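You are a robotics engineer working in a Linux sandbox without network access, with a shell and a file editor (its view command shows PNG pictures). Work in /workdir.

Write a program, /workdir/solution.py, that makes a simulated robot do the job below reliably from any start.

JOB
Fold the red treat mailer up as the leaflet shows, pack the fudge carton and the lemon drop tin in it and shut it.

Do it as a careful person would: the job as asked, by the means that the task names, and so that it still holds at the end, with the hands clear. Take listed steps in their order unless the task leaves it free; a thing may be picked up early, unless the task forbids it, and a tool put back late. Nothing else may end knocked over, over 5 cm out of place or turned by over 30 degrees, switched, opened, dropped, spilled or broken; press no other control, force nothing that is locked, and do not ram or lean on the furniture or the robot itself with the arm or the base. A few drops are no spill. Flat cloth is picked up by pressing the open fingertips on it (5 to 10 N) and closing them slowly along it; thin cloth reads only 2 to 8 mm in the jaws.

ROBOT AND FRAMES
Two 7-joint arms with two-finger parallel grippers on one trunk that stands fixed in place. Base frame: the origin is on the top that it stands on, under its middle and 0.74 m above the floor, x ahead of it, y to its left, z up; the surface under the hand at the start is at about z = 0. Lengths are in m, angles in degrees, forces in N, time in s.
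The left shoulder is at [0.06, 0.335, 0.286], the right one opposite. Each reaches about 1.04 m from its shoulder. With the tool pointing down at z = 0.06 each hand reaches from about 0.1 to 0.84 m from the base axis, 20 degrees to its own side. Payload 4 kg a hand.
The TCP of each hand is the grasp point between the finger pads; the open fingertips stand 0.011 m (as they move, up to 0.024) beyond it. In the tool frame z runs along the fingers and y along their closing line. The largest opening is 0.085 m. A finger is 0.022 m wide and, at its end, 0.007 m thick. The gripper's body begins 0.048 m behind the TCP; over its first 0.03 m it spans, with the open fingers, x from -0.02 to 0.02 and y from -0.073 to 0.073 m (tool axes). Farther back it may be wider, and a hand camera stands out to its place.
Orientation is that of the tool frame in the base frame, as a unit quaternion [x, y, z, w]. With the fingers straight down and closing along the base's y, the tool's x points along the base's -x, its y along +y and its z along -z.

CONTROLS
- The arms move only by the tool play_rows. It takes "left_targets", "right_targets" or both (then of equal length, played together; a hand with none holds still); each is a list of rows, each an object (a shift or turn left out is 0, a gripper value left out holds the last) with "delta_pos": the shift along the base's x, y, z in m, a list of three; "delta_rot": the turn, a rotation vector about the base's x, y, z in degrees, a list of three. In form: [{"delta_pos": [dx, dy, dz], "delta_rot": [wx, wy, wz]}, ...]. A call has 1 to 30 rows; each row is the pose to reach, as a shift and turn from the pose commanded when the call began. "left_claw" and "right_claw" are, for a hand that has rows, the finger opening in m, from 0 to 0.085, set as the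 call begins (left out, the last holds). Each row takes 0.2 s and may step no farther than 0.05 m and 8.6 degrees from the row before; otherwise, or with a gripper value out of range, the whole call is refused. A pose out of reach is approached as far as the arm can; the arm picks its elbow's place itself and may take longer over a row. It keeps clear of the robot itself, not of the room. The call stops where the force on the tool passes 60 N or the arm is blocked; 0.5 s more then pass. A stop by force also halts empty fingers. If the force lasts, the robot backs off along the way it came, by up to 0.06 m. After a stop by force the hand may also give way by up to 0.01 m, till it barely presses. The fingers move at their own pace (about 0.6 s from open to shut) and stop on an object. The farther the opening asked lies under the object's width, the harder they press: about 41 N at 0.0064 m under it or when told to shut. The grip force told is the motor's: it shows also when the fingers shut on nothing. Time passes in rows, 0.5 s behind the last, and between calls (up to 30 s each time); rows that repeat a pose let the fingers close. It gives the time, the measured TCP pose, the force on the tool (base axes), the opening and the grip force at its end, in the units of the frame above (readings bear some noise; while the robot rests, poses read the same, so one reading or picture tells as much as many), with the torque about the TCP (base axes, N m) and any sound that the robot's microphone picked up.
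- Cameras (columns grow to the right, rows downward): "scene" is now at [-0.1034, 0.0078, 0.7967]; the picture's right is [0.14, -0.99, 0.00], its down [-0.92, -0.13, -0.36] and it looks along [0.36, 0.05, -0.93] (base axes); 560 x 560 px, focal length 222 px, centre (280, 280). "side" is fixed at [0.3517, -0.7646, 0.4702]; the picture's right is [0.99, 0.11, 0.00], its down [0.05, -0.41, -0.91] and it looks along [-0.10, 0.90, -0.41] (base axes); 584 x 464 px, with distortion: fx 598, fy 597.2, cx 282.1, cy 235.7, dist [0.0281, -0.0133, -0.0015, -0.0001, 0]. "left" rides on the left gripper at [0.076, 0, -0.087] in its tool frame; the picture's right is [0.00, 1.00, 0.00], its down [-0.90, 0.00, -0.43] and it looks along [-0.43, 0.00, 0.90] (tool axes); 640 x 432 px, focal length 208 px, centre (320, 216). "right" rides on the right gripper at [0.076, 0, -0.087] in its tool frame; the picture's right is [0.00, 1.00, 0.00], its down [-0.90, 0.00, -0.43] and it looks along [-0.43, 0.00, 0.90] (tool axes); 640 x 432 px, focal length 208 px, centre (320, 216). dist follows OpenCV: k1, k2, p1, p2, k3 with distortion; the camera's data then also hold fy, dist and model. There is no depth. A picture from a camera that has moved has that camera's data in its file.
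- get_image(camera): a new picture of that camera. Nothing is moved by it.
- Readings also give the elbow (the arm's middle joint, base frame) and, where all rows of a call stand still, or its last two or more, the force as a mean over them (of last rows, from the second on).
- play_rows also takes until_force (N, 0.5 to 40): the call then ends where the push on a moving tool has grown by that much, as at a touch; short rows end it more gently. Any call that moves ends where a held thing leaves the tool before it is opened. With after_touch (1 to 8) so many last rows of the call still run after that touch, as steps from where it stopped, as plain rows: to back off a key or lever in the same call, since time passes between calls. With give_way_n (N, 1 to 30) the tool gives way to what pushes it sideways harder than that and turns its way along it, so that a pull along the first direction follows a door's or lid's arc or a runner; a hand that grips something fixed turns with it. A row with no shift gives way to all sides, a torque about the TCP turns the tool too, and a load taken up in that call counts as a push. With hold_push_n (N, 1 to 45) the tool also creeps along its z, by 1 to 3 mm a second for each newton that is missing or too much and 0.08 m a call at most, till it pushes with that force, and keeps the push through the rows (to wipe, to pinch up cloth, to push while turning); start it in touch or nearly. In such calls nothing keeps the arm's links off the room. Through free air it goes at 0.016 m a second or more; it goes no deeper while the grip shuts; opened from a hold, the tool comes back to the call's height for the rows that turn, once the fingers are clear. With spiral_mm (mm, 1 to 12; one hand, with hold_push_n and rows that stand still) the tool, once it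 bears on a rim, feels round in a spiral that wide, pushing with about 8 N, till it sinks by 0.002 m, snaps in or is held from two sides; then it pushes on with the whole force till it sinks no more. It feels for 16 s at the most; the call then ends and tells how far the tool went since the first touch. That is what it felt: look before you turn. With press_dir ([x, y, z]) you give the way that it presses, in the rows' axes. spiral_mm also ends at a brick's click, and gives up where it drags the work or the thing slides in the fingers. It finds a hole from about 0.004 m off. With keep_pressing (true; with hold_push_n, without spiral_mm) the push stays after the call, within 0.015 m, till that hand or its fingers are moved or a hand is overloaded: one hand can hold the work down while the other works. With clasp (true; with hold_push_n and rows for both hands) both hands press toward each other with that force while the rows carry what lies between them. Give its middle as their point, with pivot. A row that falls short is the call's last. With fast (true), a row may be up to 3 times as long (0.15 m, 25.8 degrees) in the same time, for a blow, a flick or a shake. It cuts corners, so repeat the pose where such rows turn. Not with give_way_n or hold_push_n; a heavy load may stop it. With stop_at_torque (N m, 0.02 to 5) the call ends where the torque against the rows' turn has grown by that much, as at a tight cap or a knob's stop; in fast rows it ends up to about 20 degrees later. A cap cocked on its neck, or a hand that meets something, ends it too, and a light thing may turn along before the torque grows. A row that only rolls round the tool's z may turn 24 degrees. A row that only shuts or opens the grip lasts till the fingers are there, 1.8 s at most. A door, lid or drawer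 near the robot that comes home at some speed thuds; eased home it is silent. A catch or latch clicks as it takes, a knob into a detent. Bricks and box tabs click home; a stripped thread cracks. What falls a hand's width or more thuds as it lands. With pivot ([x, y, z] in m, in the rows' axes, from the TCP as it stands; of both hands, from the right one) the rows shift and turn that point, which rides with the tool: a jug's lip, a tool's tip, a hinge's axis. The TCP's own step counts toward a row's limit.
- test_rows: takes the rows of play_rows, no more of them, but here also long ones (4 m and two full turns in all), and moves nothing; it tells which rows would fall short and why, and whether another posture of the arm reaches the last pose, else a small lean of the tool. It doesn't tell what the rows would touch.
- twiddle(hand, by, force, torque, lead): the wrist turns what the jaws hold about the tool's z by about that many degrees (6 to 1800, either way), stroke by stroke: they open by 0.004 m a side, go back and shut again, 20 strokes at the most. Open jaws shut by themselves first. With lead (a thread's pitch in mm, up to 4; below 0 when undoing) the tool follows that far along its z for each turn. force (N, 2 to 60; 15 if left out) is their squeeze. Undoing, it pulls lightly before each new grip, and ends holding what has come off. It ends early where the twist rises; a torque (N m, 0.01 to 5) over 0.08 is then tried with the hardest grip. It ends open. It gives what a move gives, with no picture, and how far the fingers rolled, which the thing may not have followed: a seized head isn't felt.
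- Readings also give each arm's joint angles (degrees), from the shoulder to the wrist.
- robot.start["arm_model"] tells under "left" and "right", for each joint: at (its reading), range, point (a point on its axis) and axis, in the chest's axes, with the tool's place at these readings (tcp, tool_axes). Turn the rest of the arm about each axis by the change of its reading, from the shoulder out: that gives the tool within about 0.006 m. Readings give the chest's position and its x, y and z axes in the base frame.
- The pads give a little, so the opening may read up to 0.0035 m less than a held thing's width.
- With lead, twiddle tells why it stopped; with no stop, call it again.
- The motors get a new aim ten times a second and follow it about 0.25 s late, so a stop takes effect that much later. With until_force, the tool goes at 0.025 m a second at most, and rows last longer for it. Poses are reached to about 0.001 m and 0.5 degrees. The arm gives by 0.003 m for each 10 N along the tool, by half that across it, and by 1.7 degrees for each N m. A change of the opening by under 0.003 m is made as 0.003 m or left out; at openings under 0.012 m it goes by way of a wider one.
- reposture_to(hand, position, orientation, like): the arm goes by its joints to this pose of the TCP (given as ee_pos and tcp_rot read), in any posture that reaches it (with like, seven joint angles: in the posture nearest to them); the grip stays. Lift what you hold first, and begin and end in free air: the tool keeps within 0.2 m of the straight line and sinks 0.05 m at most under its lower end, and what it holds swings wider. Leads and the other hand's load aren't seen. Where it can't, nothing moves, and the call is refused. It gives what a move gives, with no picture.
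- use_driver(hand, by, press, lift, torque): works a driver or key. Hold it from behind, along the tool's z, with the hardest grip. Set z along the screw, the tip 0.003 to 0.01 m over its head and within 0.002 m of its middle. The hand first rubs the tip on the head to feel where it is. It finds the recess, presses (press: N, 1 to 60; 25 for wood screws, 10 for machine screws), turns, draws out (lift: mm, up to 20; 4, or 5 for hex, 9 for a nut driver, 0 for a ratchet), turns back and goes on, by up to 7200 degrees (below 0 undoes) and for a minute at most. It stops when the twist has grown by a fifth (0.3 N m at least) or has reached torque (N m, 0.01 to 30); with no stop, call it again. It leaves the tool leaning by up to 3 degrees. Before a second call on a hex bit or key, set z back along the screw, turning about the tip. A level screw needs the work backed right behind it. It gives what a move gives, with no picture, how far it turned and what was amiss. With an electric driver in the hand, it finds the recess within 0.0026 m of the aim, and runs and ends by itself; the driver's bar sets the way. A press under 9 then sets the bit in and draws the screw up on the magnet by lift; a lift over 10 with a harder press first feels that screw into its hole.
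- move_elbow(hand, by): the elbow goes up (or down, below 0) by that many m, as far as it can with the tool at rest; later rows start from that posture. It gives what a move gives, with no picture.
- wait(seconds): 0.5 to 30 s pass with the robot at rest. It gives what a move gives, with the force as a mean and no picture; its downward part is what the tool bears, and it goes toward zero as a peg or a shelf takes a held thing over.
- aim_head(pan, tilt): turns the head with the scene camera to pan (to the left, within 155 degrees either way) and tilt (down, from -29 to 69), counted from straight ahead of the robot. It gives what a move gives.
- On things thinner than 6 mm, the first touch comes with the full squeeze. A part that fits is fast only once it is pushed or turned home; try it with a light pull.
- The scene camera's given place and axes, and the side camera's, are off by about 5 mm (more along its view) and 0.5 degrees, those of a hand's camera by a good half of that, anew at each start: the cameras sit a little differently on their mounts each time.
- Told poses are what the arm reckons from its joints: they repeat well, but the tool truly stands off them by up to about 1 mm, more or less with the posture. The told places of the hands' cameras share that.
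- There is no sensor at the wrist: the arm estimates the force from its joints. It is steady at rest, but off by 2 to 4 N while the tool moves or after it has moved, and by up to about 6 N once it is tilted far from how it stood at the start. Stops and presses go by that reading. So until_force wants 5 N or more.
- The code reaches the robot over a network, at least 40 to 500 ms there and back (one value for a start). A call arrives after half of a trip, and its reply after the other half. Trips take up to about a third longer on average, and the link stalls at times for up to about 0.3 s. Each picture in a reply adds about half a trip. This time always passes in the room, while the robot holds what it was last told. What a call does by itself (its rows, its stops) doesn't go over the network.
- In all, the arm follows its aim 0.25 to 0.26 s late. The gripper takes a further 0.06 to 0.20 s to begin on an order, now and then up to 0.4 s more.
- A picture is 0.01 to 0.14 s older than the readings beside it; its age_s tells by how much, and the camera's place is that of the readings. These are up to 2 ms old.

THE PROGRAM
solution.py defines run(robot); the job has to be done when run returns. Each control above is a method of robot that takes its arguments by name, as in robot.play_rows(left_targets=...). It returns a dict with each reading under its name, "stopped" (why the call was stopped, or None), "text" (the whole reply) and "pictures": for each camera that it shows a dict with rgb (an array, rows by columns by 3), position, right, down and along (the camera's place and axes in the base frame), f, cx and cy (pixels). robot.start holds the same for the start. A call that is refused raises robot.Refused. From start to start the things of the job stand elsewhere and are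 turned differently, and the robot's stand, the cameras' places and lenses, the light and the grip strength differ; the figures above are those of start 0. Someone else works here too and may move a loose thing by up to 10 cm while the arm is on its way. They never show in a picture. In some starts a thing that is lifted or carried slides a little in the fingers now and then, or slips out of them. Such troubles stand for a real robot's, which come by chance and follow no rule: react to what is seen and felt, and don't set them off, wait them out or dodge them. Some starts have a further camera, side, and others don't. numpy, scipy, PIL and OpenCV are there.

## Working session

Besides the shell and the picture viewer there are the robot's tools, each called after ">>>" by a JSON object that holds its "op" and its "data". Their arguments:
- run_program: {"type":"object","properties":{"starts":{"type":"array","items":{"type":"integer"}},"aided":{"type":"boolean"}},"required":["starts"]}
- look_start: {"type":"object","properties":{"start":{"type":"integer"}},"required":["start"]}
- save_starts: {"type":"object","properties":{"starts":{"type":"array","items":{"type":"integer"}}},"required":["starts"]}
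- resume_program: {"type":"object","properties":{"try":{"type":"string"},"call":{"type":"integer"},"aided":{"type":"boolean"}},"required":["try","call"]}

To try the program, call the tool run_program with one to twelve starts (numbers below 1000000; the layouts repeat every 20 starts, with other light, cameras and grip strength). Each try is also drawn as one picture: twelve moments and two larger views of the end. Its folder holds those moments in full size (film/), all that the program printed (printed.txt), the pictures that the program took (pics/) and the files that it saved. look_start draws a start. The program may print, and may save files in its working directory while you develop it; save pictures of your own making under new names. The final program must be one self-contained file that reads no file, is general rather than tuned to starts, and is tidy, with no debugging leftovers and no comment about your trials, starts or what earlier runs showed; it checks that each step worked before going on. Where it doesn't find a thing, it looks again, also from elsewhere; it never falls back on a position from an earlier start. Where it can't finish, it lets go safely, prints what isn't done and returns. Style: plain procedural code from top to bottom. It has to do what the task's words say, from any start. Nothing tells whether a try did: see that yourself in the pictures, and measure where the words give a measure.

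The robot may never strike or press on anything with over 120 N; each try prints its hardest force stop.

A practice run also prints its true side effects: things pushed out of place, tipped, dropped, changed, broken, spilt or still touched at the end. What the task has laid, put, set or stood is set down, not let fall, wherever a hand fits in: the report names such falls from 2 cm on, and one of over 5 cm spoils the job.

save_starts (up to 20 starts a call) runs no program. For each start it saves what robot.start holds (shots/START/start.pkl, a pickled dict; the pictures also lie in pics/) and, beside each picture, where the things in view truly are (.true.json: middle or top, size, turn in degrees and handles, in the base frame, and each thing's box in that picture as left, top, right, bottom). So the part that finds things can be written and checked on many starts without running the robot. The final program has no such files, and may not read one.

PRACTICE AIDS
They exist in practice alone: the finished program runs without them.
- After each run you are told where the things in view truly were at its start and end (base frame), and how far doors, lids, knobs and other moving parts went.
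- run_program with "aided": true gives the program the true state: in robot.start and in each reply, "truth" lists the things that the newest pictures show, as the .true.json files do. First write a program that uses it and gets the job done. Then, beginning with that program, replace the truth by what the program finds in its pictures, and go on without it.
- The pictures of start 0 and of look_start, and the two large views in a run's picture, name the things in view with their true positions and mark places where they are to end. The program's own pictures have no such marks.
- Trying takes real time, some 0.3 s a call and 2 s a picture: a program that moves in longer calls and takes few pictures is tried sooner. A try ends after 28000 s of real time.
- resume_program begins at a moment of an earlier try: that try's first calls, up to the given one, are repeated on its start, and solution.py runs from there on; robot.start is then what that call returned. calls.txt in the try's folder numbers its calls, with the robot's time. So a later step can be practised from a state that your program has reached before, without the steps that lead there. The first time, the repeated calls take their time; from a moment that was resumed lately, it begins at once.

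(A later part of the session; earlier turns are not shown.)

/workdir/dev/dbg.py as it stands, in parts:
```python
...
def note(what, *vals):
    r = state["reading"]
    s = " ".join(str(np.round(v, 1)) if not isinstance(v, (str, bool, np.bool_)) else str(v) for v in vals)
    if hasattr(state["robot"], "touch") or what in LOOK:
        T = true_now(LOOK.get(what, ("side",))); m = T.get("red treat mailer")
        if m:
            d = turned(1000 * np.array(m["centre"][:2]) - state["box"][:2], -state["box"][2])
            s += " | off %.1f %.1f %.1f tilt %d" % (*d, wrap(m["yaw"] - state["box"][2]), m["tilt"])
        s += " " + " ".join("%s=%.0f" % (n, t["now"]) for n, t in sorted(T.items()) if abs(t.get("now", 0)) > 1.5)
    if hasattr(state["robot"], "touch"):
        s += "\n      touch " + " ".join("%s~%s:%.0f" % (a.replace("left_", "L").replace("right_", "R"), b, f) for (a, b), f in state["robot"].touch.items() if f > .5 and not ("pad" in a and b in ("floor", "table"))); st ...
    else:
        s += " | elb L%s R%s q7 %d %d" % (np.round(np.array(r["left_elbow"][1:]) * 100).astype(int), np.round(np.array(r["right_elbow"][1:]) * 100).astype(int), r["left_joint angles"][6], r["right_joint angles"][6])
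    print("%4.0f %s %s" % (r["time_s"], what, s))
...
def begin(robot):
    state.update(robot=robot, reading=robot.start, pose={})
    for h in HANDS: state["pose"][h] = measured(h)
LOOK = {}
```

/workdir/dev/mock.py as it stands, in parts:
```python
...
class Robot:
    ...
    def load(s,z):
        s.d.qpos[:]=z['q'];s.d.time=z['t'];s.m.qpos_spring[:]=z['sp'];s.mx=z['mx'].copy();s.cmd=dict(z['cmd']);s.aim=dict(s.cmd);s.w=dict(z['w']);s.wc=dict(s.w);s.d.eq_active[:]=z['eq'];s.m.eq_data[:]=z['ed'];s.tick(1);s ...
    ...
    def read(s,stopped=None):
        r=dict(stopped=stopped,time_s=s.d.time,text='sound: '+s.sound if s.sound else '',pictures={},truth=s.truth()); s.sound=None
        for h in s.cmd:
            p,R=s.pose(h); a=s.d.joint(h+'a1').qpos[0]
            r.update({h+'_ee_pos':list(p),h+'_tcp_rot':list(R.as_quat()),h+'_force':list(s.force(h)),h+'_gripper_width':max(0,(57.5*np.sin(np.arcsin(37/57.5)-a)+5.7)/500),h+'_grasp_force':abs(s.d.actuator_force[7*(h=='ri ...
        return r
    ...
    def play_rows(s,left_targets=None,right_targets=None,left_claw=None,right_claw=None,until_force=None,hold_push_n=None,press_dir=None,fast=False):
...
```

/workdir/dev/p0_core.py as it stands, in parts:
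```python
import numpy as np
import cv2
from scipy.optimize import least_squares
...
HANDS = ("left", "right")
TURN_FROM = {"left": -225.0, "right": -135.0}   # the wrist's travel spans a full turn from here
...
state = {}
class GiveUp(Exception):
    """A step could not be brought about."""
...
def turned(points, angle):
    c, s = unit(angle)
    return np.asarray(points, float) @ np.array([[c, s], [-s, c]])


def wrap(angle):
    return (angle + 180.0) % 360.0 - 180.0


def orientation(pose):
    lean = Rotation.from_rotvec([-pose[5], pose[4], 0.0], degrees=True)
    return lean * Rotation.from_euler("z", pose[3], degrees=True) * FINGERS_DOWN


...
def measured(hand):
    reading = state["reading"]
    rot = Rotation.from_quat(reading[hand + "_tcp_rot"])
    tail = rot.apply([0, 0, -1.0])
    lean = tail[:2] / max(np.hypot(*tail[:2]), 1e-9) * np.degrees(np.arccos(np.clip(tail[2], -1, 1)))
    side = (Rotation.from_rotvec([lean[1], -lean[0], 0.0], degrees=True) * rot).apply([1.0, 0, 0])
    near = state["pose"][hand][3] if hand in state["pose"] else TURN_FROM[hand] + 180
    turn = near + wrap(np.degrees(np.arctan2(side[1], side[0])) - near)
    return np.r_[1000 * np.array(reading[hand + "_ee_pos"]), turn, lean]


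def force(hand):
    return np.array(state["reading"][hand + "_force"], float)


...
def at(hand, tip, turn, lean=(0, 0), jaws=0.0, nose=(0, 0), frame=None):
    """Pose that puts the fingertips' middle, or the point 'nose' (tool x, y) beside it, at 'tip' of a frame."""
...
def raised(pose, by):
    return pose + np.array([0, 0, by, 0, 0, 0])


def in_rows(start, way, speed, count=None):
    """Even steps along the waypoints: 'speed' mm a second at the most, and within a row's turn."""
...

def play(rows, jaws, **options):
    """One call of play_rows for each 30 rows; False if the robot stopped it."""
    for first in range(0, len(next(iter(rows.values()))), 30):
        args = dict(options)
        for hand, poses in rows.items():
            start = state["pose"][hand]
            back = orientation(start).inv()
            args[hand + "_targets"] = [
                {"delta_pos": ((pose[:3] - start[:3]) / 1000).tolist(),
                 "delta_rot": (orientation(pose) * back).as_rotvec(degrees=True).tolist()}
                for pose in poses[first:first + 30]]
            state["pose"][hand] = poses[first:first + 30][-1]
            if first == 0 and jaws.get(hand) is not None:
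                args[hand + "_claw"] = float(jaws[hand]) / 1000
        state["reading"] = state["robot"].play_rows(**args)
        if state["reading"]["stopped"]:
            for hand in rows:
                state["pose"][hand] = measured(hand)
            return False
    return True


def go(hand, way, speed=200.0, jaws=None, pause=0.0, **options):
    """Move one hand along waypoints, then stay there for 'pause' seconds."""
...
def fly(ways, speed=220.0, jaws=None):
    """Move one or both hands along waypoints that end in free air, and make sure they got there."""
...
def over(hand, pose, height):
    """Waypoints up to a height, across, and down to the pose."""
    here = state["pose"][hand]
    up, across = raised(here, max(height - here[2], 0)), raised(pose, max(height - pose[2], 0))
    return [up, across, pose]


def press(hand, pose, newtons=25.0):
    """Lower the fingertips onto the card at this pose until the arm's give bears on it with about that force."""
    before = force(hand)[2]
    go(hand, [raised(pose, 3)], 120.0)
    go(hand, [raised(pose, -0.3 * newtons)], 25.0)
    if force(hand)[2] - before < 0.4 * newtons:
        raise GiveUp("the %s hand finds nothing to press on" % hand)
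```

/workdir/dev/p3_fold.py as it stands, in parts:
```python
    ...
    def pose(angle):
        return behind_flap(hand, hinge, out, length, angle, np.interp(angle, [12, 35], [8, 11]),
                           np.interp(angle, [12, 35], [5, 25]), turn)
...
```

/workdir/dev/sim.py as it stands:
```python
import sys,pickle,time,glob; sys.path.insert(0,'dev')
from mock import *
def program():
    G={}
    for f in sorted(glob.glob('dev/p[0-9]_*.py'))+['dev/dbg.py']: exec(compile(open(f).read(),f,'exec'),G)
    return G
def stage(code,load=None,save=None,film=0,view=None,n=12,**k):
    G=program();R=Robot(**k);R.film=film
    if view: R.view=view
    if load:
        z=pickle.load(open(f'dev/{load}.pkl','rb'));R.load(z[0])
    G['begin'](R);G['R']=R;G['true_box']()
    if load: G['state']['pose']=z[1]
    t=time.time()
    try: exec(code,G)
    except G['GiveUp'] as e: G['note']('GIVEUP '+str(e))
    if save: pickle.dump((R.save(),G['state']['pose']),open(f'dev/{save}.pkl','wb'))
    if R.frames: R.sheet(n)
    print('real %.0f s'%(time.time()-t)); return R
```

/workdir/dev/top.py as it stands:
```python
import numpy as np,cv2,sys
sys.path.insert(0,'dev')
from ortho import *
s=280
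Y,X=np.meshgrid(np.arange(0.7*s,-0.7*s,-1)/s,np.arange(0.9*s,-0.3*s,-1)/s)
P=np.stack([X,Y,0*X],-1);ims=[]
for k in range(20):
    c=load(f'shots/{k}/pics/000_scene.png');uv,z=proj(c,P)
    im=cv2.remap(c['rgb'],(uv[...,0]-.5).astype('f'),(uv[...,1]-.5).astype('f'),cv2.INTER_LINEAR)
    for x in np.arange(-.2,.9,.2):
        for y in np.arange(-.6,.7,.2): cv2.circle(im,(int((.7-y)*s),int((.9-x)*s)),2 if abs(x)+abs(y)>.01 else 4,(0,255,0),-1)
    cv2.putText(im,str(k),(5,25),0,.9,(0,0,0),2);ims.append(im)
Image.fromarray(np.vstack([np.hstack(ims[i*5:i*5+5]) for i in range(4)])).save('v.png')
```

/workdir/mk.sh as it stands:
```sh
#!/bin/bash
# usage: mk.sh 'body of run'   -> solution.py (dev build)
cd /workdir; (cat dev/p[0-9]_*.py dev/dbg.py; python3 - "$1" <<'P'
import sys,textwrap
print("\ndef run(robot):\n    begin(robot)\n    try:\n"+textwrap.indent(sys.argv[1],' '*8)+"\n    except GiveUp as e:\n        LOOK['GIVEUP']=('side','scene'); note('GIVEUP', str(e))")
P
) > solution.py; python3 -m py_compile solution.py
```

>>> {"op": "run_program", "data": {"starts": [13], "aided": true}}

```text
start 13: the program crashed; ended at 6 s after 5 calls; force stops 0; side effects: treat box is still touched; picture: runs/012_start13/film.png
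truly, at the start (base frame, m): red treat mailer middle [0.36, -0.087, 0.002], turned -29.0 degrees; fudge carton middle [0.44, -0.376, 0.009], turned -93.0 degrees; red treat mailer inside top [0.362, -0.084, 0.003], turned -29.0 degrees; lemon drop tin middle [0.256, -0.338, 0.009], turned -63.0 degrees; red treat mailer back wall middle [0.399, -0.017, 0.002], turned to -0.0 degrees (shut 90.0, open 0.0); red treat mailer front wall middle [0.321, -0.157, 0.002], turned to 0.0 degrees (shut 90.0, open 0.0); red treat mailer left back ear middle [0.3, 0.037, 0.002], turned to 0.0 degrees (shut 90.0, open 0.0); red treat mailer left outer wall middle [0.253, -0.027, 0.002], turned to -0.0 degrees (shut 90.0, open 0.0); red treat mailer right back ear middle [0.497, -0.073, 0.002], turned to 0.0 degrees (shut 90.0, open 0.0); red treat mailer lid middle [0.438, 0.052, 0.002], turned to -0.0 degrees (shut 90.0, open 0.0); red treat mailer right outer wall middle [0.467, -0.147, 0.002], turned to -0.0 degrees (shut 90.0, open 0.0); red treat mailer left wall top middle [0.225, -0.011, 0.002], turned to -0.0 degrees (shut 90.0, open 0.0); red treat mailer left front ear middle [0.223, -0.101, 0.002], turned to -0.0 degrees (shut 90.0, open 0.0); red treat mailer left lid wing middle [0.348, 0.103, 0.002], turned to 0.0 degrees (shut 90.0, open 0.0); red treat mailer right front ear middle [0.419, -0.211, 0.002], turned to -0.0 degrees (shut 90.0, open 0.0); red treat mailer right wall top middle [0.495, -0.163, 0.002], turned to -0.0 degrees (shut 90.0, open 0.0)
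truly, at the end (base frame, m): red treat mailer middle [0.36, -0.087, 0.002], turned -29.0 degrees; fudge carton middle [0.44, -0.376, 0.009], turned -93.0 degrees; red treat mailer inside top [0.362, -0.084, 0.003], turned -29.0 degrees; lemon drop tin middle [0.256, -0.338, 0.009], turned -63.0 degrees; red treat mailer front wall middle [0.321, -0.157, 0.002], turned to 0.0 degrees (shut 90.0, open 0.0); red treat mailer back wall middle [0.399, -0.017, 0.002], turned to 0.0 degrees (shut 90.0, open 0.0); red treat mailer left outer wall middle [0.253, -0.027, 0.002], turned to 0.0 degrees (shut 90.0, open 0.0); red treat mailer right outer wall middle [0.467, -0.147, 0.002], turned to 0.0 degrees (shut 90.0, open 0.0); red treat mailer left front ear middle [0.223, -0.101, 0.002], turned to 0.0 degrees (shut 90.0, open 0.0); red treat mailer right front ear middle [0.419, -0.211, 0.002], turned to 0.0 degrees (shut 90.0, open 0.0); red treat mailer left back ear middle [0.3, 0.037, 0.002], turned to 0.0 degrees (shut 90.0, open 0.0); red treat mailer right back ear middle [0.497, -0.073, 0.002], turned to 0.0 degrees (shut 90.0, open 0.0); red treat mailer left wall top middle [0.225, -0.011, 0.002], turned to -0.0 degrees (shut 90.0, open 0.0); red treat mailer right wall top middle [0.495, -0.163, 0.002], turned to -0.0 degrees (shut 90.0, open 0.0); red treat mailer lid middle [0.438, 0.052, 0.002], turned to -0.0 degrees (shut 90.0, open 0.0); red treat mailer left inner wall middle [0.197, 0.004, 0.002], turned to -0.0 degrees (shut 90.0, open 0.0)
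truly, parts that move: red treat mailer back wall turns from 90 (shut) to 0 (open) degrees: -0 at the start, -0 to -0 on the way, 0 at the end; red treat mailer front wall turns from 90 (shut) to 0 (open) degrees: 0 at the start, 0 to 0 on the way, 0 at the end; red treat mailer left back ear turns from 90 (shut) to 0 (open) degrees: 0 at the start, 0 to 0 on the way, 0 at the end; red treat mailer left outer wall turns from 90 (shut) to 0 (open) degrees: -0 at the start, -0 to -0 on the way, 0 at the end; red treat mailer right back ear turns from 90 (shut) to 0 (open) degrees: 0 at the start, 0 to 0 on the way, 0 at the end; red treat mailer lid turns from 90 (shut) to 0 (open) degrees: -0 at the start, -0 to -0 on the way, -0 at the end; red treat mailer right outer wall turns from 90 (shut) to 0 (open) degrees: -0 at the start, -0 to -0 on the way, 0 at the end; red treat mailer left wall top turns from 90 (shut) to 0 (open) degrees: -0 at the start, -0 to -0 on the way, -0 at the end
Traceback (most recent call last):
  File "solution.py", line 310, in run
    note("pressed",force("left"))
    ~~~~^^^^^^^^^^^^^^^^^^^^^^^^^
  File "solution.py", line 289, in note
    s += "\n      touch " + " ".join("%s~%s:%.0f" % (a.replace("left_", "L").replace("right_", "R"), b, f) for (a, b), f in state["robot"].touch.items() if f > .5 and not ("pad" in a and b in ("floor", "table"))); state["robot"].touch.clear()
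                                                                                                                            ^^^^^^^^^^^^^^^^^^^^^^^^^^
AttributeError: 'function' object has no attribute 'items'
```

```bash
cd /workdir; sed -i 's/hasattr(state\["robot"\], "touch")/"touch" in vars(state["robot"])/' dev/dbg.py solution.py; grep -c 'in vars' solution.py
```

```text
2
```

>>> {"op": "run_program", "data": {"starts": [13], "aided": true}}

```text
start 13: the program ran to its end; ended at 6 s after 6 calls; force stops 0; side effects: treat box is still touched; picture: runs/013_start13/film.png
truly, at the start (base frame, m): red treat mailer middle [0.36, -0.087, 0.002], turned -29.0 degrees; fudge carton middle [0.44, -0.376, 0.009], turned -93.0 degrees; red treat mailer inside top [0.362, -0.084, 0.003], turned -29.0 degrees; lemon drop tin middle [0.256, -0.338, 0.009], turned -63.0 degrees; red treat mailer back wall middle [0.399, -0.017, 0.002], turned to -0.0 degrees (shut 90.0, open 0.0); red treat mailer front wall middle [0.321, -0.157, 0.002], turned to 0.0 degrees (shut 90.0, open 0.0); red treat mailer left back ear middle [0.3, 0.037, 0.002], turned to 0.0 degrees (shut 90.0, open 0.0); red treat mailer left outer wall middle [0.253, -0.027, 0.002], turned to -0.0 degrees (shut 90.0, open 0.0); red treat mailer right back ear middle [0.497, -0.073, 0.002], turned to 0.0 degrees (shut 90.0, open 0.0); red treat mailer lid middle [0.438, 0.052, 0.002], turned to -0.0 degrees (shut 90.0, open 0.0); red treat mailer right outer wall middle [0.467, -0.147, 0.002], turned to -0.0 degrees (shut 90.0, open 0.0); red treat mailer left wall top middle [0.225, -0.011, 0.002], turned to -0.0 degrees (shut 90.0, open 0.0); red treat mailer left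 front ear middle [0.223, -0.101, 0.002], turned to -0.0 degrees (shut 90.0, open 0.0); red treat mailer left lid wing middle [0.348, 0.103, 0.002], turned to 0.0 degrees (shut 90.0, open 0.0); red treat mailer right front ear middle [0.419, -0.211, 0.002], turned to -0.0 degrees (shut 90.0, open 0.0); red treat mailer right wall top middle [0.495, -0.163, 0.002], turned to -0.0 degrees (shut 90.0, open 0.0)
truly, at the end (base frame, m): red treat mailer middle [0.36, -0.087, 0.002], turned -29.0 degrees; fudge carton middle [0.44, -0.376, 0.009], turned -93.0 degrees; red treat mailer inside top [0.362, -0.084, 0.003], turned -29.0 degrees; lemon drop tin middle [0.256, -0.338, 0.009], turned -63.0 degrees; red treat mailer front wall middle [0.321, -0.157, 0.002], turned to 0.0 degrees (shut 90.0, open 0.0); red treat mailer back wall middle [0.399, -0.017, 0.002], turned to 0.0 degrees (shut 90.0, open 0.0); red treat mailer right outer wall middle [0.467, -0.147, 0.002], turned to 0.0 degrees (shut 90.0, open 0.0); red treat mailer left outer wall middle [0.253, -0.027, 0.002], turned to 0.0 degrees (shut 90.0, open 0.0); red treat mailer right front ear middle [0.419, -0.211, 0.002], turned to 0.0 degrees (shut 90.0, open 0.0); red treat mailer left front ear middle [0.223, -0.101, 0.002], turned to 0.0 degrees (shut 90.0, open 0.0); red treat mailer right back ear middle [0.497, -0.073, 0.002], turned to 0.0 degrees (shut 90.0, open 0.0); red treat mailer left back ear middle [0.3, 0.037, 0.002], turned to 0.0 degrees (shut 90.0, open 0.0); red treat mailer right wall top middle [0.495, -0.163, 0.002], turned to -0.0 degrees (shut 90.0, open 0.0); red treat mailer left wall top middle [0.225, -0.011, 0.002], turned to -0.0 degrees (shut 90.0, open 0.0); red treat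 mailer lid middle [0.438, 0.052, 0.002], turned to -0.0 degrees (shut 90.0, open 0.0); red treat mailer right inner wall middle [0.522, -0.178, 0.002], turned to -0.0 degrees (shut 90.0, open 0.0)
truly, parts that move: red treat mailer back wall turns from 90 (shut) to 0 (open) degrees: -0 at the start, -0 to -0 on the way, 0 at the end; red treat mailer front wall turns from 90 (shut) to 0 (open) degrees: 0 at the start, 0 to 0 on the way, 0 at the end; red treat mailer left back ear turns from 90 (shut) to 0 (open) degrees: 0 at the start, 0 to 0 on the way, 0 at the end; red treat mailer left outer wall turns from 90 (shut) to 0 (open) degrees: -0 at the start, -0 to -0 on the way, 0 at the end; red treat mailer right back ear turns from 90 (shut) to 0 (open) degrees: 0 at the start, 0 to 0 on the way, 0 at the end; red treat mailer lid turns from 90 (shut) to 0 (open) degrees: -0 at the start, -0 to -0 on the way, -0 at the end; red treat mailer right outer wall turns from 90 (shut) to 0 (open) degrees: -0 at the start, -0 to -0 on the way, 0 at the end; red treat mailer left wall top turns from 90 (shut) to 0 (open) degrees: -0 at the start, -0 to -0 on the way, -0 at the end
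   6 GIVEUP the left hand finds nothing to press on | off 0.0 0.0 0.0 tilt 0  | elb L[ 1 54] R[-37  68] q7 24 -138
```

```bash
cd /workdir; ls runs/013_start13; cut -c1-420 runs/013_start13/calls.txt; grep -h "" runs/010_start10/printed.txt | head -12 | cut -c1-200; cat dev/e2.py
```

```text
calls.txt
film
film.png
pics
printed.txt
solution.py
1 0.1 s get_image
2 4.5 s play_rows
3 5.2 s play_rows
4 6.2 s play_rows
5 6.2 s get_image
6 6.3 s get_image
  LOOK t=95 ([0.386, 0.139, 0.002], 105.0, 0) {'fw': 58}
 left t=97 tcp [ 1.  34.2 32.6] err [ 0.4  0.1 -8.9] 0.3 F [-0.6 -0.7 -1.2] w 0.0852 
touchL left t=99 tcp [ 0.1 29.2 17.2] err [ 0.1 -0.3 12.2] 0.1 F [-0.   0.2  0.3] w 0.0852 stopped in row 1 (left hand): the force on the tool changed 
hold left t=101 tcp [ 0.1 29.3 16.6] err [ 0.1 -0.2 -0.6] 0.3 F [ 2.1  2.  26. ] w 0.0856 
a120 right t=103 tcp [-25.2 -40.9  69.1] err [-0.2 -1.1  1.1] 0.4 F [ 0.  -4.2  1.6] w 0.0 
  LOOK t=103 ([0.386, 0.139, 0.002], 105.0, 0) {'fw': 119}
  LOOK t=111 ([0.386, 0.139, 0.002], 105.0, 0) {'fw': 69}
a120 right t=114 tcp [-25.2 -40.8  68.8] err [-0.2 -1.   0.8] 0.3 F [ 0.2 -4.4  0.5] w 0.0 
  LOOK t=114 ([0.386, 0.139, 0.002], 105.0, 0) {'fw': 119}
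  LOOK t=127 ([0.386, 0.139, 0.002], 105.0, 0) {'fw': 70}
a120 right t=130 tcp [-25.1 -40.9  69. ] err [-0.1 -1.1  1. ] 0.4 F [ 0.3 -3.4  1.6] w 0.0 
  LOOK t=130 ([0.386, 0.139, 0.002], 105.0, 0) {'fw': 119}
def run(robot):
    init(robot); look('scene'); frame_truth()
    T0=(0,0,24); T1=(0,0,11)
    P=lambda y,z: pose((-25,y,z),(0,0,-1),(0,1,0),T0)
    hz=(0,-0.45,-1)
    shift('left',(0,0,25)); sync('left')
    move(left=[pose((0,25,30),hz,(0,1,0),T1),pose((0,25,10),hz,(0,1,0),T1)])
    r=shift('left',(0,0,-15),until_force=6,say='touchL')
    r=still('left',5,hold_push_n=25,keep_pressing=True,press_dir=[0,0,-1],say='hold')
    def at(a):
        c,s=cs(a)
        return P(-51.4-48*c-1.6*s-11,1.6+48*s-1.6*c)
    for A,wait in ((120,5),(120,10),(120,20),(120,30),(136,5),(136,10),(136,30)):
        move(right=[P(-110,30),P(-100,30)]+[at(a) for a in np.linspace(80,A,5)],step=0.02,say='a%d'%A)
        if wait: robot.wait(seconds=wait)
        look('side')
        move(right=[at(a) for a in np.linspace(A,80,4)]+[P(-110,30)],step=0.02)
        look('side')
    for w in (10,30,30,30):
        S['r']=robot.wait(seconds=w); look('side')
```

```bash
cd /workdir; python3 - <<'E'
s=open('dev/p0_core.py').read()
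a=s.index("def press(")
s=s[:a]+'''def press(hand, pose, newtons=25.0):
    """Lower the fingertips onto the card at this pose until the arm's give bears on it with about that force."""
    before = force(hand)[2]
    depth = 1.5 + 0.3 * newtons
    go(hand, [raised(pose, 3), pose, raised(pose, -depth)], 60.0)
    for attempt in range(3):
        missing = newtons - (force(hand)[2] - before)
        note("press", hand, depth, newtons - missing, measured(hand)[2] - pose[2])
        if missing < 0.25 * newtons:
            return depth
        depth += min(0.3 * missing, 4.0)
        go(hand, [raised(pose, -depth)], 30.0)
    raise GiveUp("the %s hand finds nothing to press on" % hand)
'''
open('dev/p0_core.py','w').write(s)
E
./mk.sh 'for k in ("dragged","peel","peeled","swung","front wall","tuck","gripped","drawn","let go","back wall"): LOOK[k]=("side",)
true_box()
b=state["box"].copy(); goal=np.array([295.,-40,0])
p=at("left",(0,0,CARD),20,jaws=85); q=at("left",(0,0,CARD),20,jaws=85,frame=goal)
fly({"left":over("left",raised(p,20),100)},jaws={"left":85})
d=press("left",p,15)
go("left",[raised(q,-d)],60)
state["box"]=goal
note("dragged",force("left"))
fly({"left":[raised(q,60)]})
true_box(("side",)); print(state["box"])
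fold_front_wall(); true_box(("side",)); fold_back_wall()'
```

```text
(no output)
```

>>> {"op": "run_program", "data": {"starts": [13], "aided": true}}

```text
start 13: the program ran to its end; ended at 11 s after 9 calls; force stops 0; side effects: none; picture: runs/014_start13/film.png
truly, at the start (base frame, m): red treat mailer middle [0.36, -0.087, 0.002], turned -29.0 degrees; fudge carton middle [0.44, -0.376, 0.009], turned -93.0 degrees; red treat mailer inside top [0.362, -0.084, 0.003], turned -29.0 degrees; lemon drop tin middle [0.256, -0.338, 0.009], turned -63.0 degrees; red treat mailer back wall middle [0.399, -0.017, 0.002], turned to -0.0 degrees (shut 90.0, open 0.0); red treat mailer front wall middle [0.321, -0.157, 0.002], turned to 0.0 degrees (shut 90.0, open 0.0); red treat mailer left back ear middle [0.3, 0.037, 0.002], turned to 0.0 degrees (shut 90.0, open 0.0); red treat mailer left outer wall middle [0.253, -0.027, 0.002], turned to -0.0 degrees (shut 90.0, open 0.0); red treat mailer right back ear middle [0.497, -0.073, 0.002], turned to 0.0 degrees (shut 90.0, open 0.0); red treat mailer lid middle [0.438, 0.052, 0.002], turned to -0.0 degrees (shut 90.0, open 0.0); red treat mailer right outer wall middle [0.467, -0.147, 0.002], turned to -0.0 degrees (shut 90.0, open 0.0); red treat mailer left wall top middle [0.225, -0.011, 0.002], turned to -0.0 degrees (shut 90.0, open 0.0); red treat mailer left front ear middle [0.223, -0.101, 0.002], turned to -0.0 degrees (shut 90.0, open 0.0); red treat mailer left lid wing middle [0.348, 0.103, 0.002], turned to 0.0 degrees (shut 90.0, open 0.0); red treat mailer right front ear middle [0.419, -0.211, 0.002], turned to -0.0 degrees (shut 90.0, open 0.0); red treat mailer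 right wall top middle [0.495, -0.163, 0.002], turned to -0.0 degrees (shut 90.0, open 0.0)
truly, at the end (base frame, m): red treat mailer middle [0.329, -0.063, 0.002], turned -27.0 degrees; fudge carton middle [0.44, -0.376, 0.009], turned -93.0 degrees; red treat mailer inside top [0.331, -0.059, 0.003], turned -27.0 degrees; lemon drop tin middle [0.256, -0.338, 0.009], turned -63.0 degrees; red treat mailer left outer wall middle [0.219, -0.008, 0.002], turned to 0.1 degrees (shut 90.0, open 0.0); red treat mailer back wall middle [0.365, 0.009, 0.002], turned to 0.0 degrees (shut 90.0, open 0.0); red treat mailer front wall middle [0.293, -0.135, 0.002], turned to 0.2 degrees (shut 90.0, open 0.0); red treat mailer left back ear middle [0.264, 0.058, 0.002], turned to 0.0 degrees (shut 90.0, open 0.0); red treat mailer left front ear middle [0.193, -0.083, 0.002], turned to 0.0 degrees (shut 90.0, open 0.0); red treat mailer left wall top middle [0.19, 0.007, 0.002], turned to -0.0 degrees (shut 90.0, open 0.0); red treat mailer left inner wall middle [0.162, 0.021, 0.002], turned to -0.0 degrees (shut 90.0, open 0.0); red treat mailer lid middle [0.4, 0.08, 0.002], turned to -0.0 degrees (shut 90.0, open 0.0); red treat mailer right outer wall middle [0.438, -0.118, 0.002], turned to 0.1 degrees (shut 90.0, open 0.0); red treat mailer left lid wing middle [0.308, 0.126, 0.002], turned to 0.2 degrees (shut 90.0, open 0.0); red treat mailer right back ear middle [0.465, -0.043, 0.002], turned to 0.2 degrees (shut 90.0, open 0.0); red treat mailer right front ear middle [0.394, -0.184, 0.002], turned to 0.0 degrees (shut 90.0, open 0.0)
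truly, parts that move: red treat mailer back wall turns from 90 (shut) to 0 (open) degrees: -0 at the start, -0 to -0 on the way, 0 at the end; red treat mailer front wall turns from 90 (shut) to 0 (open) degrees: 0 at the start, 0 to 0.2 on the way, 0.2 at the end; red treat mailer left back ear turns from 90 (shut) to 0 (open) degrees: 0 at the start, 0 to 0 on the way, 0 at the end; red treat mailer left outer wall turns from 90 (shut) to 0 (open) degrees: -0 at the start, -0 to 0.2 on the way, 0.1 at the end; red treat mailer right back ear turns from 90 (shut) to 0 (open) degrees: 0 at the start, 0 to 0.2 on the way, 0.2 at the end; red treat mailer lid turns from 90 (shut) to 0 (open) degrees: -0 at the start, -0 to -0 on the way, -0 at the end; red treat mailer right outer wall turns from 90 (shut) to 0 (open) degrees: -0 at the start, -0 to 0.1 on the way, 0.1 at the end; red treat mailer left wall top turns from 90 (shut) to 0 (open) degrees: -0 at the start, -0 to -0 on the way, -0 at the end
   7 press left 6.0 9.2 -0.4 | elb L[-1 53] R[-37  69] q7 -9 -138
   8 press left 7.7 13.8 -0.5 | elb L[-1 53] R[-37  69] q7 -9 -138
  10 dragged [ 4.  -2.3  9.3] | off 34.0 -23.0 -27.0 tilt 0  | elb L[ 0 55] R[-37  69] q7 -28 -137
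  10 GIVEUP a hand was stopped on its way: stopped in row 2 (left hand): the held thing left the tool; the commanded pose is now the measured one | off 34.0 -23.0 -27.0 tilt 0  | elb L[ 3 58] R[-37  69] q7 -34 -137
```

```bash
cd /workdir; python3 - <<'E'
import pickle,numpy as np
exec(open('dev/p0_core.py').read())
for k in range(20):
    s=pickle.load(open(f'shots/{k}/start.pkl','rb')); state.update(reading=s,pose={})
    if k==0:
        for h in HANDS: print(h,[j['range'] for j in s['arm_model'][h]['joints']] if 'joints' in s['arm_model'][h] else s['arm_model'][h])
    if k in (0,1,2,3,5,9,13,14,16,19): print(k,*[f"{h} {np.round(measured(h)).astype(int)} q{np.round(s[h+'_joint angles']).astype(int)}" for h in HANDS])
E
python3 dev/top.py
```

```text
left {'at': [1.15, 17.63, -34.16, 82.27, 9.88, 83.07, 144.77], 'range': [[-175.0, 175.0], [-126.0, 126.0], [-175.0, 175.0], [2.0, 145.0], [-175.0, 175.0], [-117.0, 117.0], [-175.0, 175.0]], 'point': [[0.06, 0.33, -0.1283], [0.0601, 0.3354, 0.0], [0.1239, 0.3405, 0.2005], [0.1841, 0.334, 0.4021], [0.3496, 0.2094, 0.3782], [0.4354, 0.1486, 0.3654], [0.4354, 0.1484, 0.198]], 'axis': [[0.0, 0.0, -1.0], [0.02, 0.9998, 0.0], [0.3028, -0.0061, 0.9531], [0.5516, 0.8166, -0.17], [0.8109, -0.5727, -0.1202], [0.577, 0.8168, 0.0003], [0.0006, 0.0, -1.0]], 'slides': [False, False, False, False, False, False, False], 'tcp': [0.4355, 0.1484, 0.0559], 'tool_axes': [[-1.0, 0.0001, -0.0006], [0.0001, 1.0, 0.0], [0.0006, 0.0, -1.0]]}
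right {'at': [-17.6, 15.78, -50.48, 88.52, 12.21, 81.33, 146.36], 'range': [[-175.0, 175.0], [-126.0, 126.0], [-175.0, 175.0], [2.0, 145.0], [-175.0, 175.0], [-117.0, 117.0], [-175.0, 175.0]], 'point': [[0.06, -0.33, -0.1283], [0.0584, -0.3351, 0.0], [0.111, -0.3585, 0.2025], [0.1622, -0.3705, 0.4063], [0.3306, -0.251, 0.3767], [0.4177, -0.1928, 0.3611], [0.4179, -0.1923, 0.1936]], 'axis': [[0.0, 0.0, 1.0], [0.3023, 0.9532, 0.0], [-0.2592, 0.0822, -0.9623], [-0.5152, 0.831, 0.2098], [-0.8233, -0.5479, 0.1481], [-0.5539, 0.8326, 0.0007], [-0.0019, -0.0021, 1.0]], 'slides': [False, False, False, False, False, False, False], 'tcp': [0.4182, -0.192, 0.0516], 'tool_axes': [[-1.0, 0.0, -0.0019], [0.0, 1.0, 0.0021], [0.0019, 0.0021, -1.0]]}
0 left [ 435  149  342 -180    0    0] q[  1  18 -34  82  10  83 145] right [ 418 -192  337  180    0    0] q[-18  16 -50  88  12  81 146]
1 left [ 372  -56  340 -180    0    0] q[ 54  26   6  67  -3  87 131] right [ 462 -594  255  180    0    0] q[ -19   26   23   84  -10   72 -138]
2 left [ 443  125  262 -180    0    0] q[  1  24 -40  90  16  71 136] right [ 501 -209  247  180    0    0] q[-15  31 -49  87  24  72 143]
3 left [ 500  323  300 -180    0    0] q[-40  36 -73  84  34  85 148] right [ 442 -128  284  180    0    0] q[  1  23 -38  88  14  74 139]
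5 left [ 507  311  236 -180    0    0] q[-35  35 -60  90  31  73 149] right [ 511 -185  237  180    0    0] q[-10  33 -45  85  24  72 142]
9 left [ 468  276  320 -180    0    0] q[-36  27 -67  86  25  83 148] right [456 -57 283 180   0   0] q[ 27  25 -11  79   5  76 141]
13 left [ 373  -56  252 -180    0    0] q[ 57  28  11  80  -5  72 133] right [ 417 -562  287  180    0    0] q[ -13   18   28   90   -9   74 -138]
14 left [ 452  -81  279 -180    0    0] q[ 54  38  17  59 -10  85 141] right [ 503 -559  251  180    0    0] q[  -7   30   33   80  -17   74 -139]
16 left [ 538  -80  311 -180    0    0] q[ 37  51 -16  28  13 102 136] right [ 384 -562  239  180    0    0] q[ -18   17   22  101   -7   64 -137]
19 left [ 523  346  261 -180    0    0] q[  36   33   64   87  -30   78 -150] right [ 438 -140  274  180    0    0] q[  1  21 -36  91  13  72 141]
```

View /workdir/v.png

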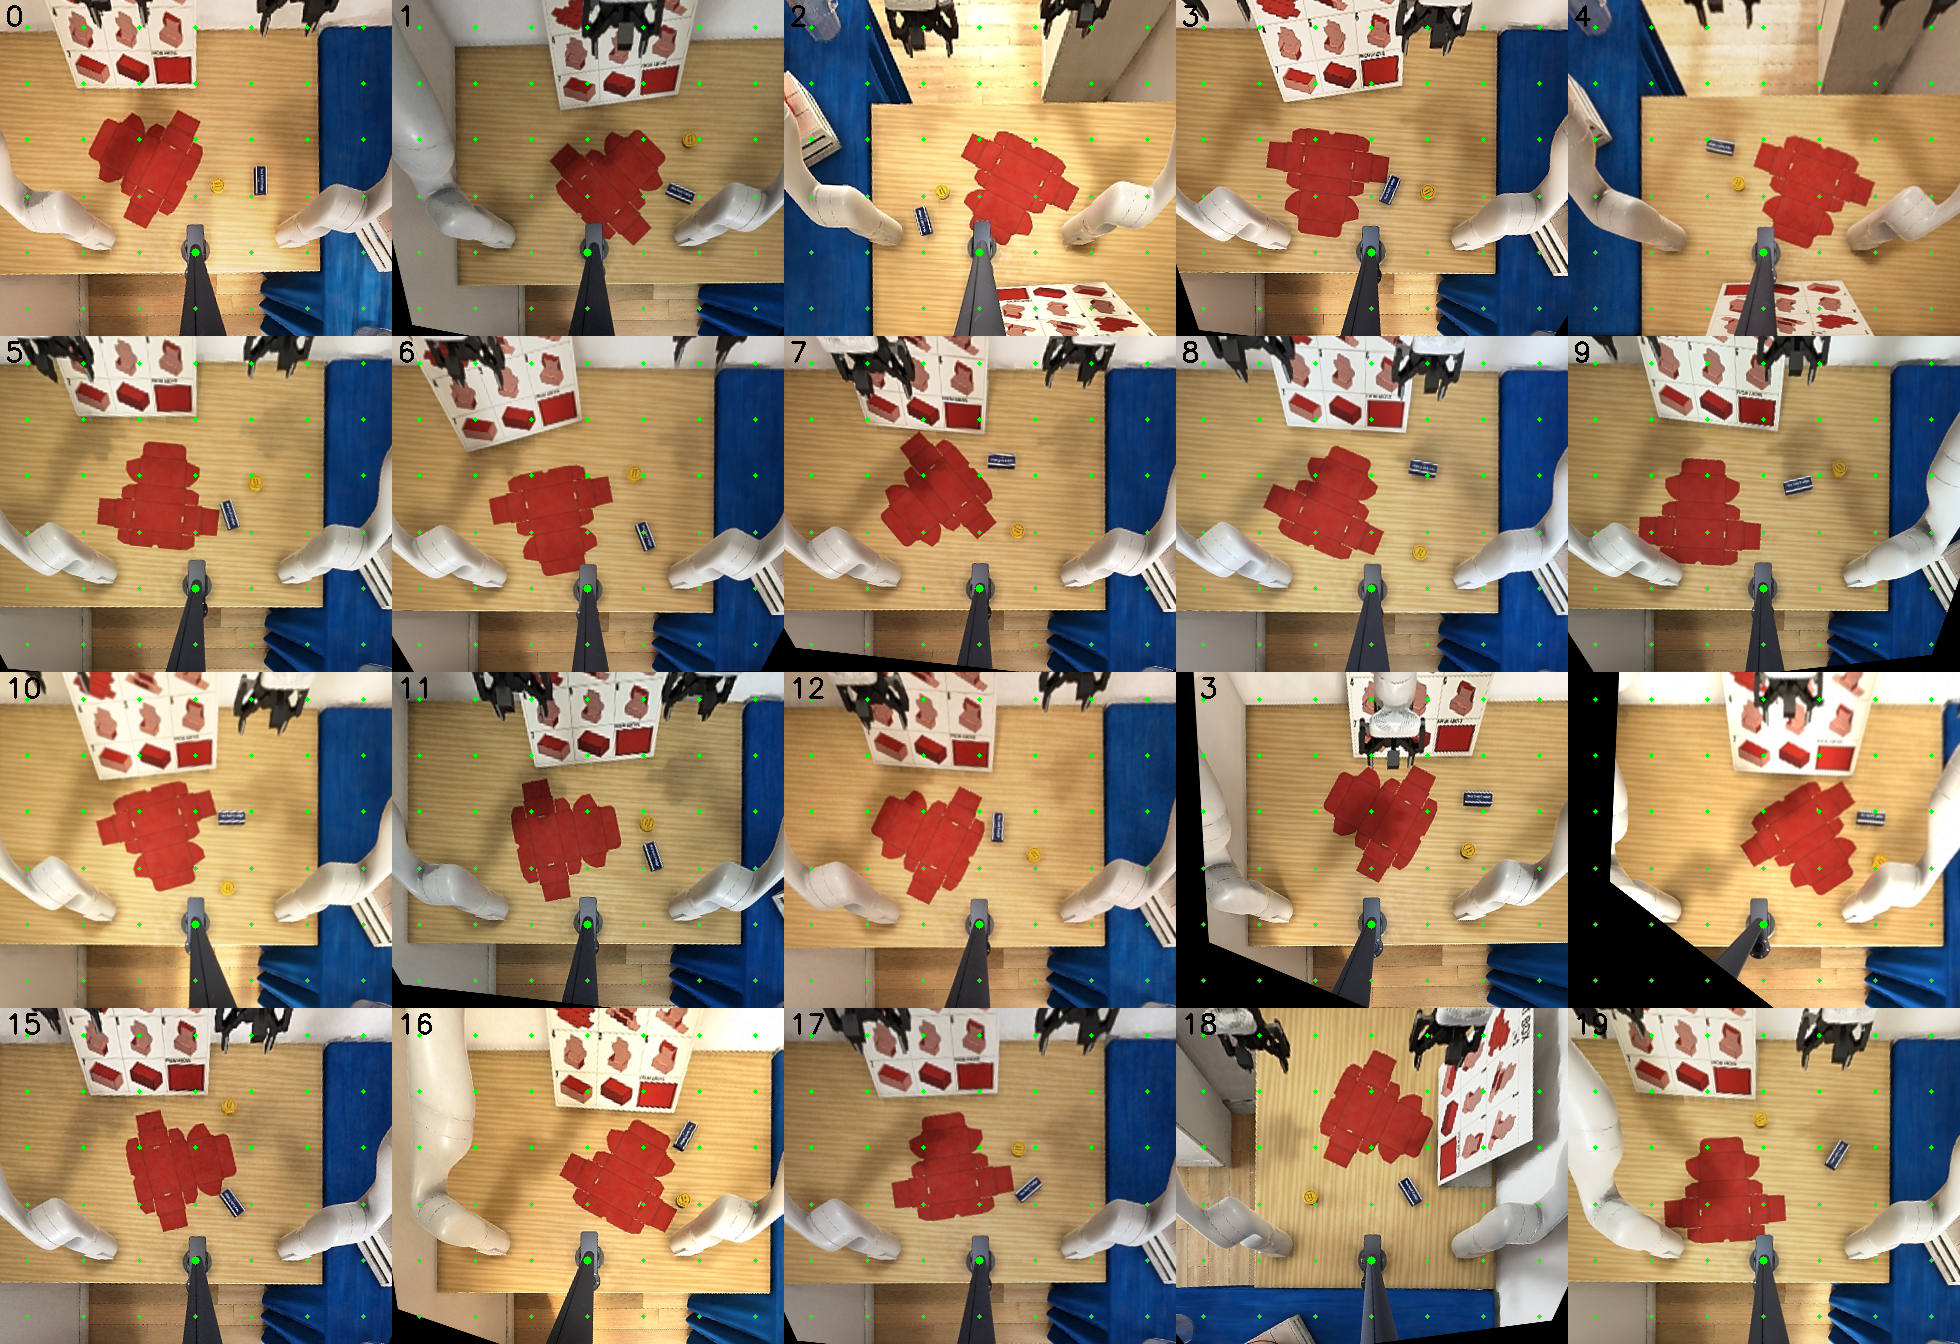

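```bash
cd /workdir; python3 - <<'E'
s=open('dev/p0_core.py').read()
s=s.replace("import numpy as np\n","import re\n\nimport numpy as np\n",1)
s=s.replace('''    near = state["pose"][hand][3] if hand in state["pose"] else TURN_FROM[hand] + 180
''','''    near = reading[hand + "_joint angles"][6] * (-1 if hand == "left" else 1)
    near = state["pose"][hand][3] if hand in state["pose"] else near
''')
a=s.index("def play(");b=s.index("def go(")
s=s[:a]+'''def play(rows, jaws, carrying=False, **options):
    """Play the hands' rows, 30 to a call; False if the robot stopped them."""
    claws = {hand + "_claw": float(width) / 1000 for hand, width in jaws.items() if width is not None}
    while any(rows.values()):
        targets = {}
        for hand, poses in rows.items():
            start = state["pose"][hand]
            back = orientation(start).inv()
            targets[hand + "_targets"] = [
                {"delta_pos": ((pose[:3] - start[:3]) / 1000).tolist(),
                 "delta_rot": (orientation(pose) * back).as_rotvec(degrees=True).tolist()} for pose in poses[:30]]
            state["pose"][hand] = poses[:30][-1]
        state["reading"] = state["robot"].play_rows(**targets, **claws, **options)
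        stopped, claws = state["reading"]["stopped"], {}
        if not stopped:
            rows = {hand: poses[30:] for hand, poses in rows.items()}
            continue
        for hand in rows:
            state["pose"][hand] = measured(hand)
        if carrying or "left the tool" not in stopped:
            return False
        # The robot takes card that both fingers only touched for a load: go on from where it stopped.
        row = re.search(r"row (\\d+)", stopped)
        row = min(int(row.group(1)) if row else 30, len(poses[:30])) - 1
        count = max(len(in_rows(state["pose"][hand], [poses[row]], 150.0)) for hand, poses in rows.items())
        rows = {hand: in_rows(state["pose"][hand], [poses[row]], 150.0, count) + poses[row + 1:]
                for hand, poses in rows.items()}
    return True


'''+s[b:]
open('dev/p0_core.py','w').write(s)
s=open('dev/dbg.py').read()
s=s.replace('''    for h in HANDS: state["pose"][h] = measured(h)''','''    for h in HANDS: state["pose"][h] = measured(h)
    if "touch" in vars(robot):
        for h in HANDS: state["pose"][h][3] = -180 if h == "left" else 180''')
open('dev/dbg.py','w').write(s)
E
cat > dev/p2_place.py <<'E'

# ---------------------------------------------------------------- bringing the flat blank into place

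WALLS_POSE = np.array([295.0, -40.0, 0.0])      # lid to the left: front and back wall face the two arms
SIDES_POSE = np.array([300.0, 30.0, -90.0])     # lid ahead: the two side walls face the two arms
TURNING_SPOT = np.array([272.0, 90.0])          # the blank can make a full turn about here
BLANK_MIDDLE = np.array([0.0, 55.0])            # middle of the smallest circle round the blank
ROBOT_FEET = np.array([[35.0, 0.0], [60.0, 330.0], [60.0, -330.0]])


def room_for(pose):
    """Clearance between an upright hand and the robot's own post and arm feet."""
    parts = pose[:2] + turned([(0, 0), (0, 55), (0, -55), (85, 0), (-25, 0)], pose[3])
    return np.linalg.norm(parts[:, None] - ROBOT_FEET, axis=2).min() - 62


def blank_way(start):
    """Poses of the blank on its way: to the turning spot, round, and on to where the walls are folded."""
    start = np.r_[start[:2], wrap(start[2])]
    knots = [start]
    if abs(start[2]) > 12:
        knots += [np.r_[TURNING_SPOT - turned(BLANK_MIDDLE, yaw), yaw]
                  for yaw in np.linspace(start[2], 0, int(abs(start[2]) / 6) + 2)]
    knots.append(WALLS_POSE)
    way = [start]
    for a, b in zip(knots, knots[1:]):
        count = int(max(np.linalg.norm(b[:2] - a[:2]) / 22, abs(b[2] - a[2]) / 6)) + 1
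        way += [a + (b - a) * (i + 1) / count for i in range(count)]
    return way


def nook_pose(hand, corner, quarter, box, gap, z):
    """Shut fingers in the corner between an ear and a side wall, 'gap' clear of both edges."""
    half = np.array([11.0, 7.0] if quarter % 180 == 0 else [7.0, 11.0])
    pose = at(hand, (*(corner * (np.array([137.0, 53.0]) + half + gap)), z), quarter, frame=box)
    pose[3] = quarter + box[2]
    return pose


def best_cage(way):
    """The two opposite corners, and the hands' turns in them, that take the blank farthest along its way."""
    options = []
    for corner in np.array([(1, 1), (1, -1), (-1, 1), (-1, -1)]):
        side_by_side = [abs(wrap(box[2] + np.degrees(np.arctan2(60 * corner[1], 148 * corner[0])) - 90)) < 80
                        for box in way]
        grips = {}
        for hand, own in (("left", corner), ("right", -corner)):
            scores = []
            for quarter in range(-360, 361, 90):
                poses = [nook_pose(hand, own, quarter, box, 0, 0) for box in way]
                slack = [min(room_for(pose), 150 - abs(pose[3] - TURN_FROM[hand] - 180)) for pose in poses]
                reach = int(np.argmin(np.r_[np.logical_and(side_by_side, np.array(slack) > 0), False]))
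                scores.append((reach, min(slack[:max(reach, 1)]), quarter))
            grips[hand] = (own, *max(scores))
        options.append((min(grip[1] for grip in grips.values()), min(grip[2] for grip in grips.values()), grips))
    reach, _, grips = max(options, key=lambda option: option[:2])
    if reach < 2:
        raise GiveUp("the hands cannot get at the blank's corners")
    return way[:reach], {hand: (grip[0], grip[3]) for hand, grip in grips.items()}


def shove_blank():
    """Cage the blank between two fingertips on the table and take it as far along its way as they can."""
    way, grips = best_cage(blank_way(state["box"]))

    def both(box, gap, z):
        return {hand: nook_pose(hand, corner, quarter, box, gap, z) for hand, (corner, quarter) in grips.items()}
    fly({hand: over(hand, pose, 90) for hand, pose in both(way[0], 10, 15).items()}, jaws=dict.fromkeys(HANDS, 0))
    note("cage", len(way), grips, way[-1])
    steps = [both(way[0], 10, z) for z in (7, 1, -1)] + [both(way[0], gap, -1) for gap in (6, 3, 1)]
    steps += [both(box, 1, -1) for box in way[1:]] + [both(way[-1], gap, -1) for gap in (1, 0.3, 0.3, 4)]
    steps += [both(way[-1], 5, z) for z in (10, 50)]
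    if not play({hand: [step[hand] for step in steps] for hand in HANDS}, {}):
        raise GiveUp("the blank does not slide: %s" % state["reading"]["stopped"])
    fly({hand: [pose] for hand, pose in both(way[-1], 5, 70).items()})
    state["box"] = way[-1]
    note("shoved")
E
cat > t2.py <<'E'
exec(open('dev/sim.py').read())
import json
G=program();st=G['state']
for k in range(20):
    T={t['name']:t for t in json.load(open(f'shots/{k}/pics/000_scene.true.json'))['things']};m=T['red treat mailer']
    b=np.array([1000*m['centre'][0],1000*m['centre'][1],m['yaw']]);o=[]
    for i in range(5):
        st['box']=b
        try: w,g=G['best_cage'](G['blank_way'](b))
        except Exception as e: o.append(str(e));break
        o.append((len(w),int(w[-1][2])));b=w[-1]
        if np.allclose(b,G['WALLS_POSE']):break
    print(k,m['yaw'],o,end=' | ')
stage('shove_blank()',box=(360,-87,-29))
E
python3 t2.py
```

```text
0 -28.0 [(15, 0)] | 1 -136.0 [(26, -35), (12, 0)] | 2 63.0 [(26, 0)] | 3 83.0 [(23, 0)] | 4 70.0 [(29, 0)] | 5 -96.0 [(25, 0)] | 6 101.0 [(24, 0)] | 7 40.0 [(17, 0)] | 8 -113.0 [(18, -35), (12, 0)] | 9 -93.0 [(27, 0)] | 10 106.0 [(27, 0)] | 11 -168.0 [(26, -34), (12, 0)] | 12 -27.0 [(15, 0)] | 13 -29.0 [(18, 0)] | 14 122.0 [(38, 0)] | 15 -166.0 [(27, -35), (12, 0)] | 16 -118.0 [(25, -35), (12, 0)] | 17 -82.0 [(22, 0)] | 18 155.0 [(34, 35), (12, 0)] | 19 -87.0 [(23, 0)] | Traceback (most recent call last):
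  File "/workdir/t2.py", line 14, in <module>
    stage('shove_blank()',box=(360,-87,-29))
    ~~~~~^^^^^^^^^^^^^^^^^^^^^^^^^^^^^^^^^^^
  File "<string>", line 15, in stage
  File "<string>", line 1, in <module>
  File "dev/p2_place.py", line 69, in shove_blank
    note("cage", len(way), grips, way[-1])
    ~~~~^^^^^^^^^^^^^^^^^^^^^^^^^^^^^^^^^^
  File "dev/dbg.py", line 12, in note
    s = " ".join(str(np.round(v, 1)) if not isinstance(v, (str, bool, np.bool_)) else str(v) for v in vals)
  File "dev/dbg.py", line 12, in <genexpr>
    s = " ".join(str(np.round(v, 1)) if not isinstance(v, (str, bool, np.bool_)) else str(v) for v in vals)
                     ~~~~~~~~^^^^^^
    return _wrapfunc(a, 'round', decimals=decimals, out=out)
    return _wrapit(obj, method, *args, **kwds)
    result = getattr(arr, method)(*args, **kwds)
TypeError: unsupported operand type(s) for *: 'dict' and 'float'
```

```bash
cd /workdir; sed -i 's/len(way), grips, way/len(way), str({h: g[1] for h, g in grips.items()}), way/' dev/p2_place.py; python3 t2.py | tail -n 4 | cut -c1-200
./mk.sh 'for k in ("shoved","peel","peeled","swung","front wall","tuck","gripped","drawn","let go","back wall"): LOOK[k]=("side",)
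true_box()
while not np.allclose(state["box"],WALLS_POSE): shove_blank()
true_box(("side",))
fold_front_wall(); true_box(("side",)); fold_back_wall()'
```

```text
      touch 
  13 shoved  | off 0.6 7.3 1.7 tilt 0 
      touch Rpadb~rfe:3 Lpada~low:3 Rpada~row:2 Lpadb~lbe:1
real 1 s
```

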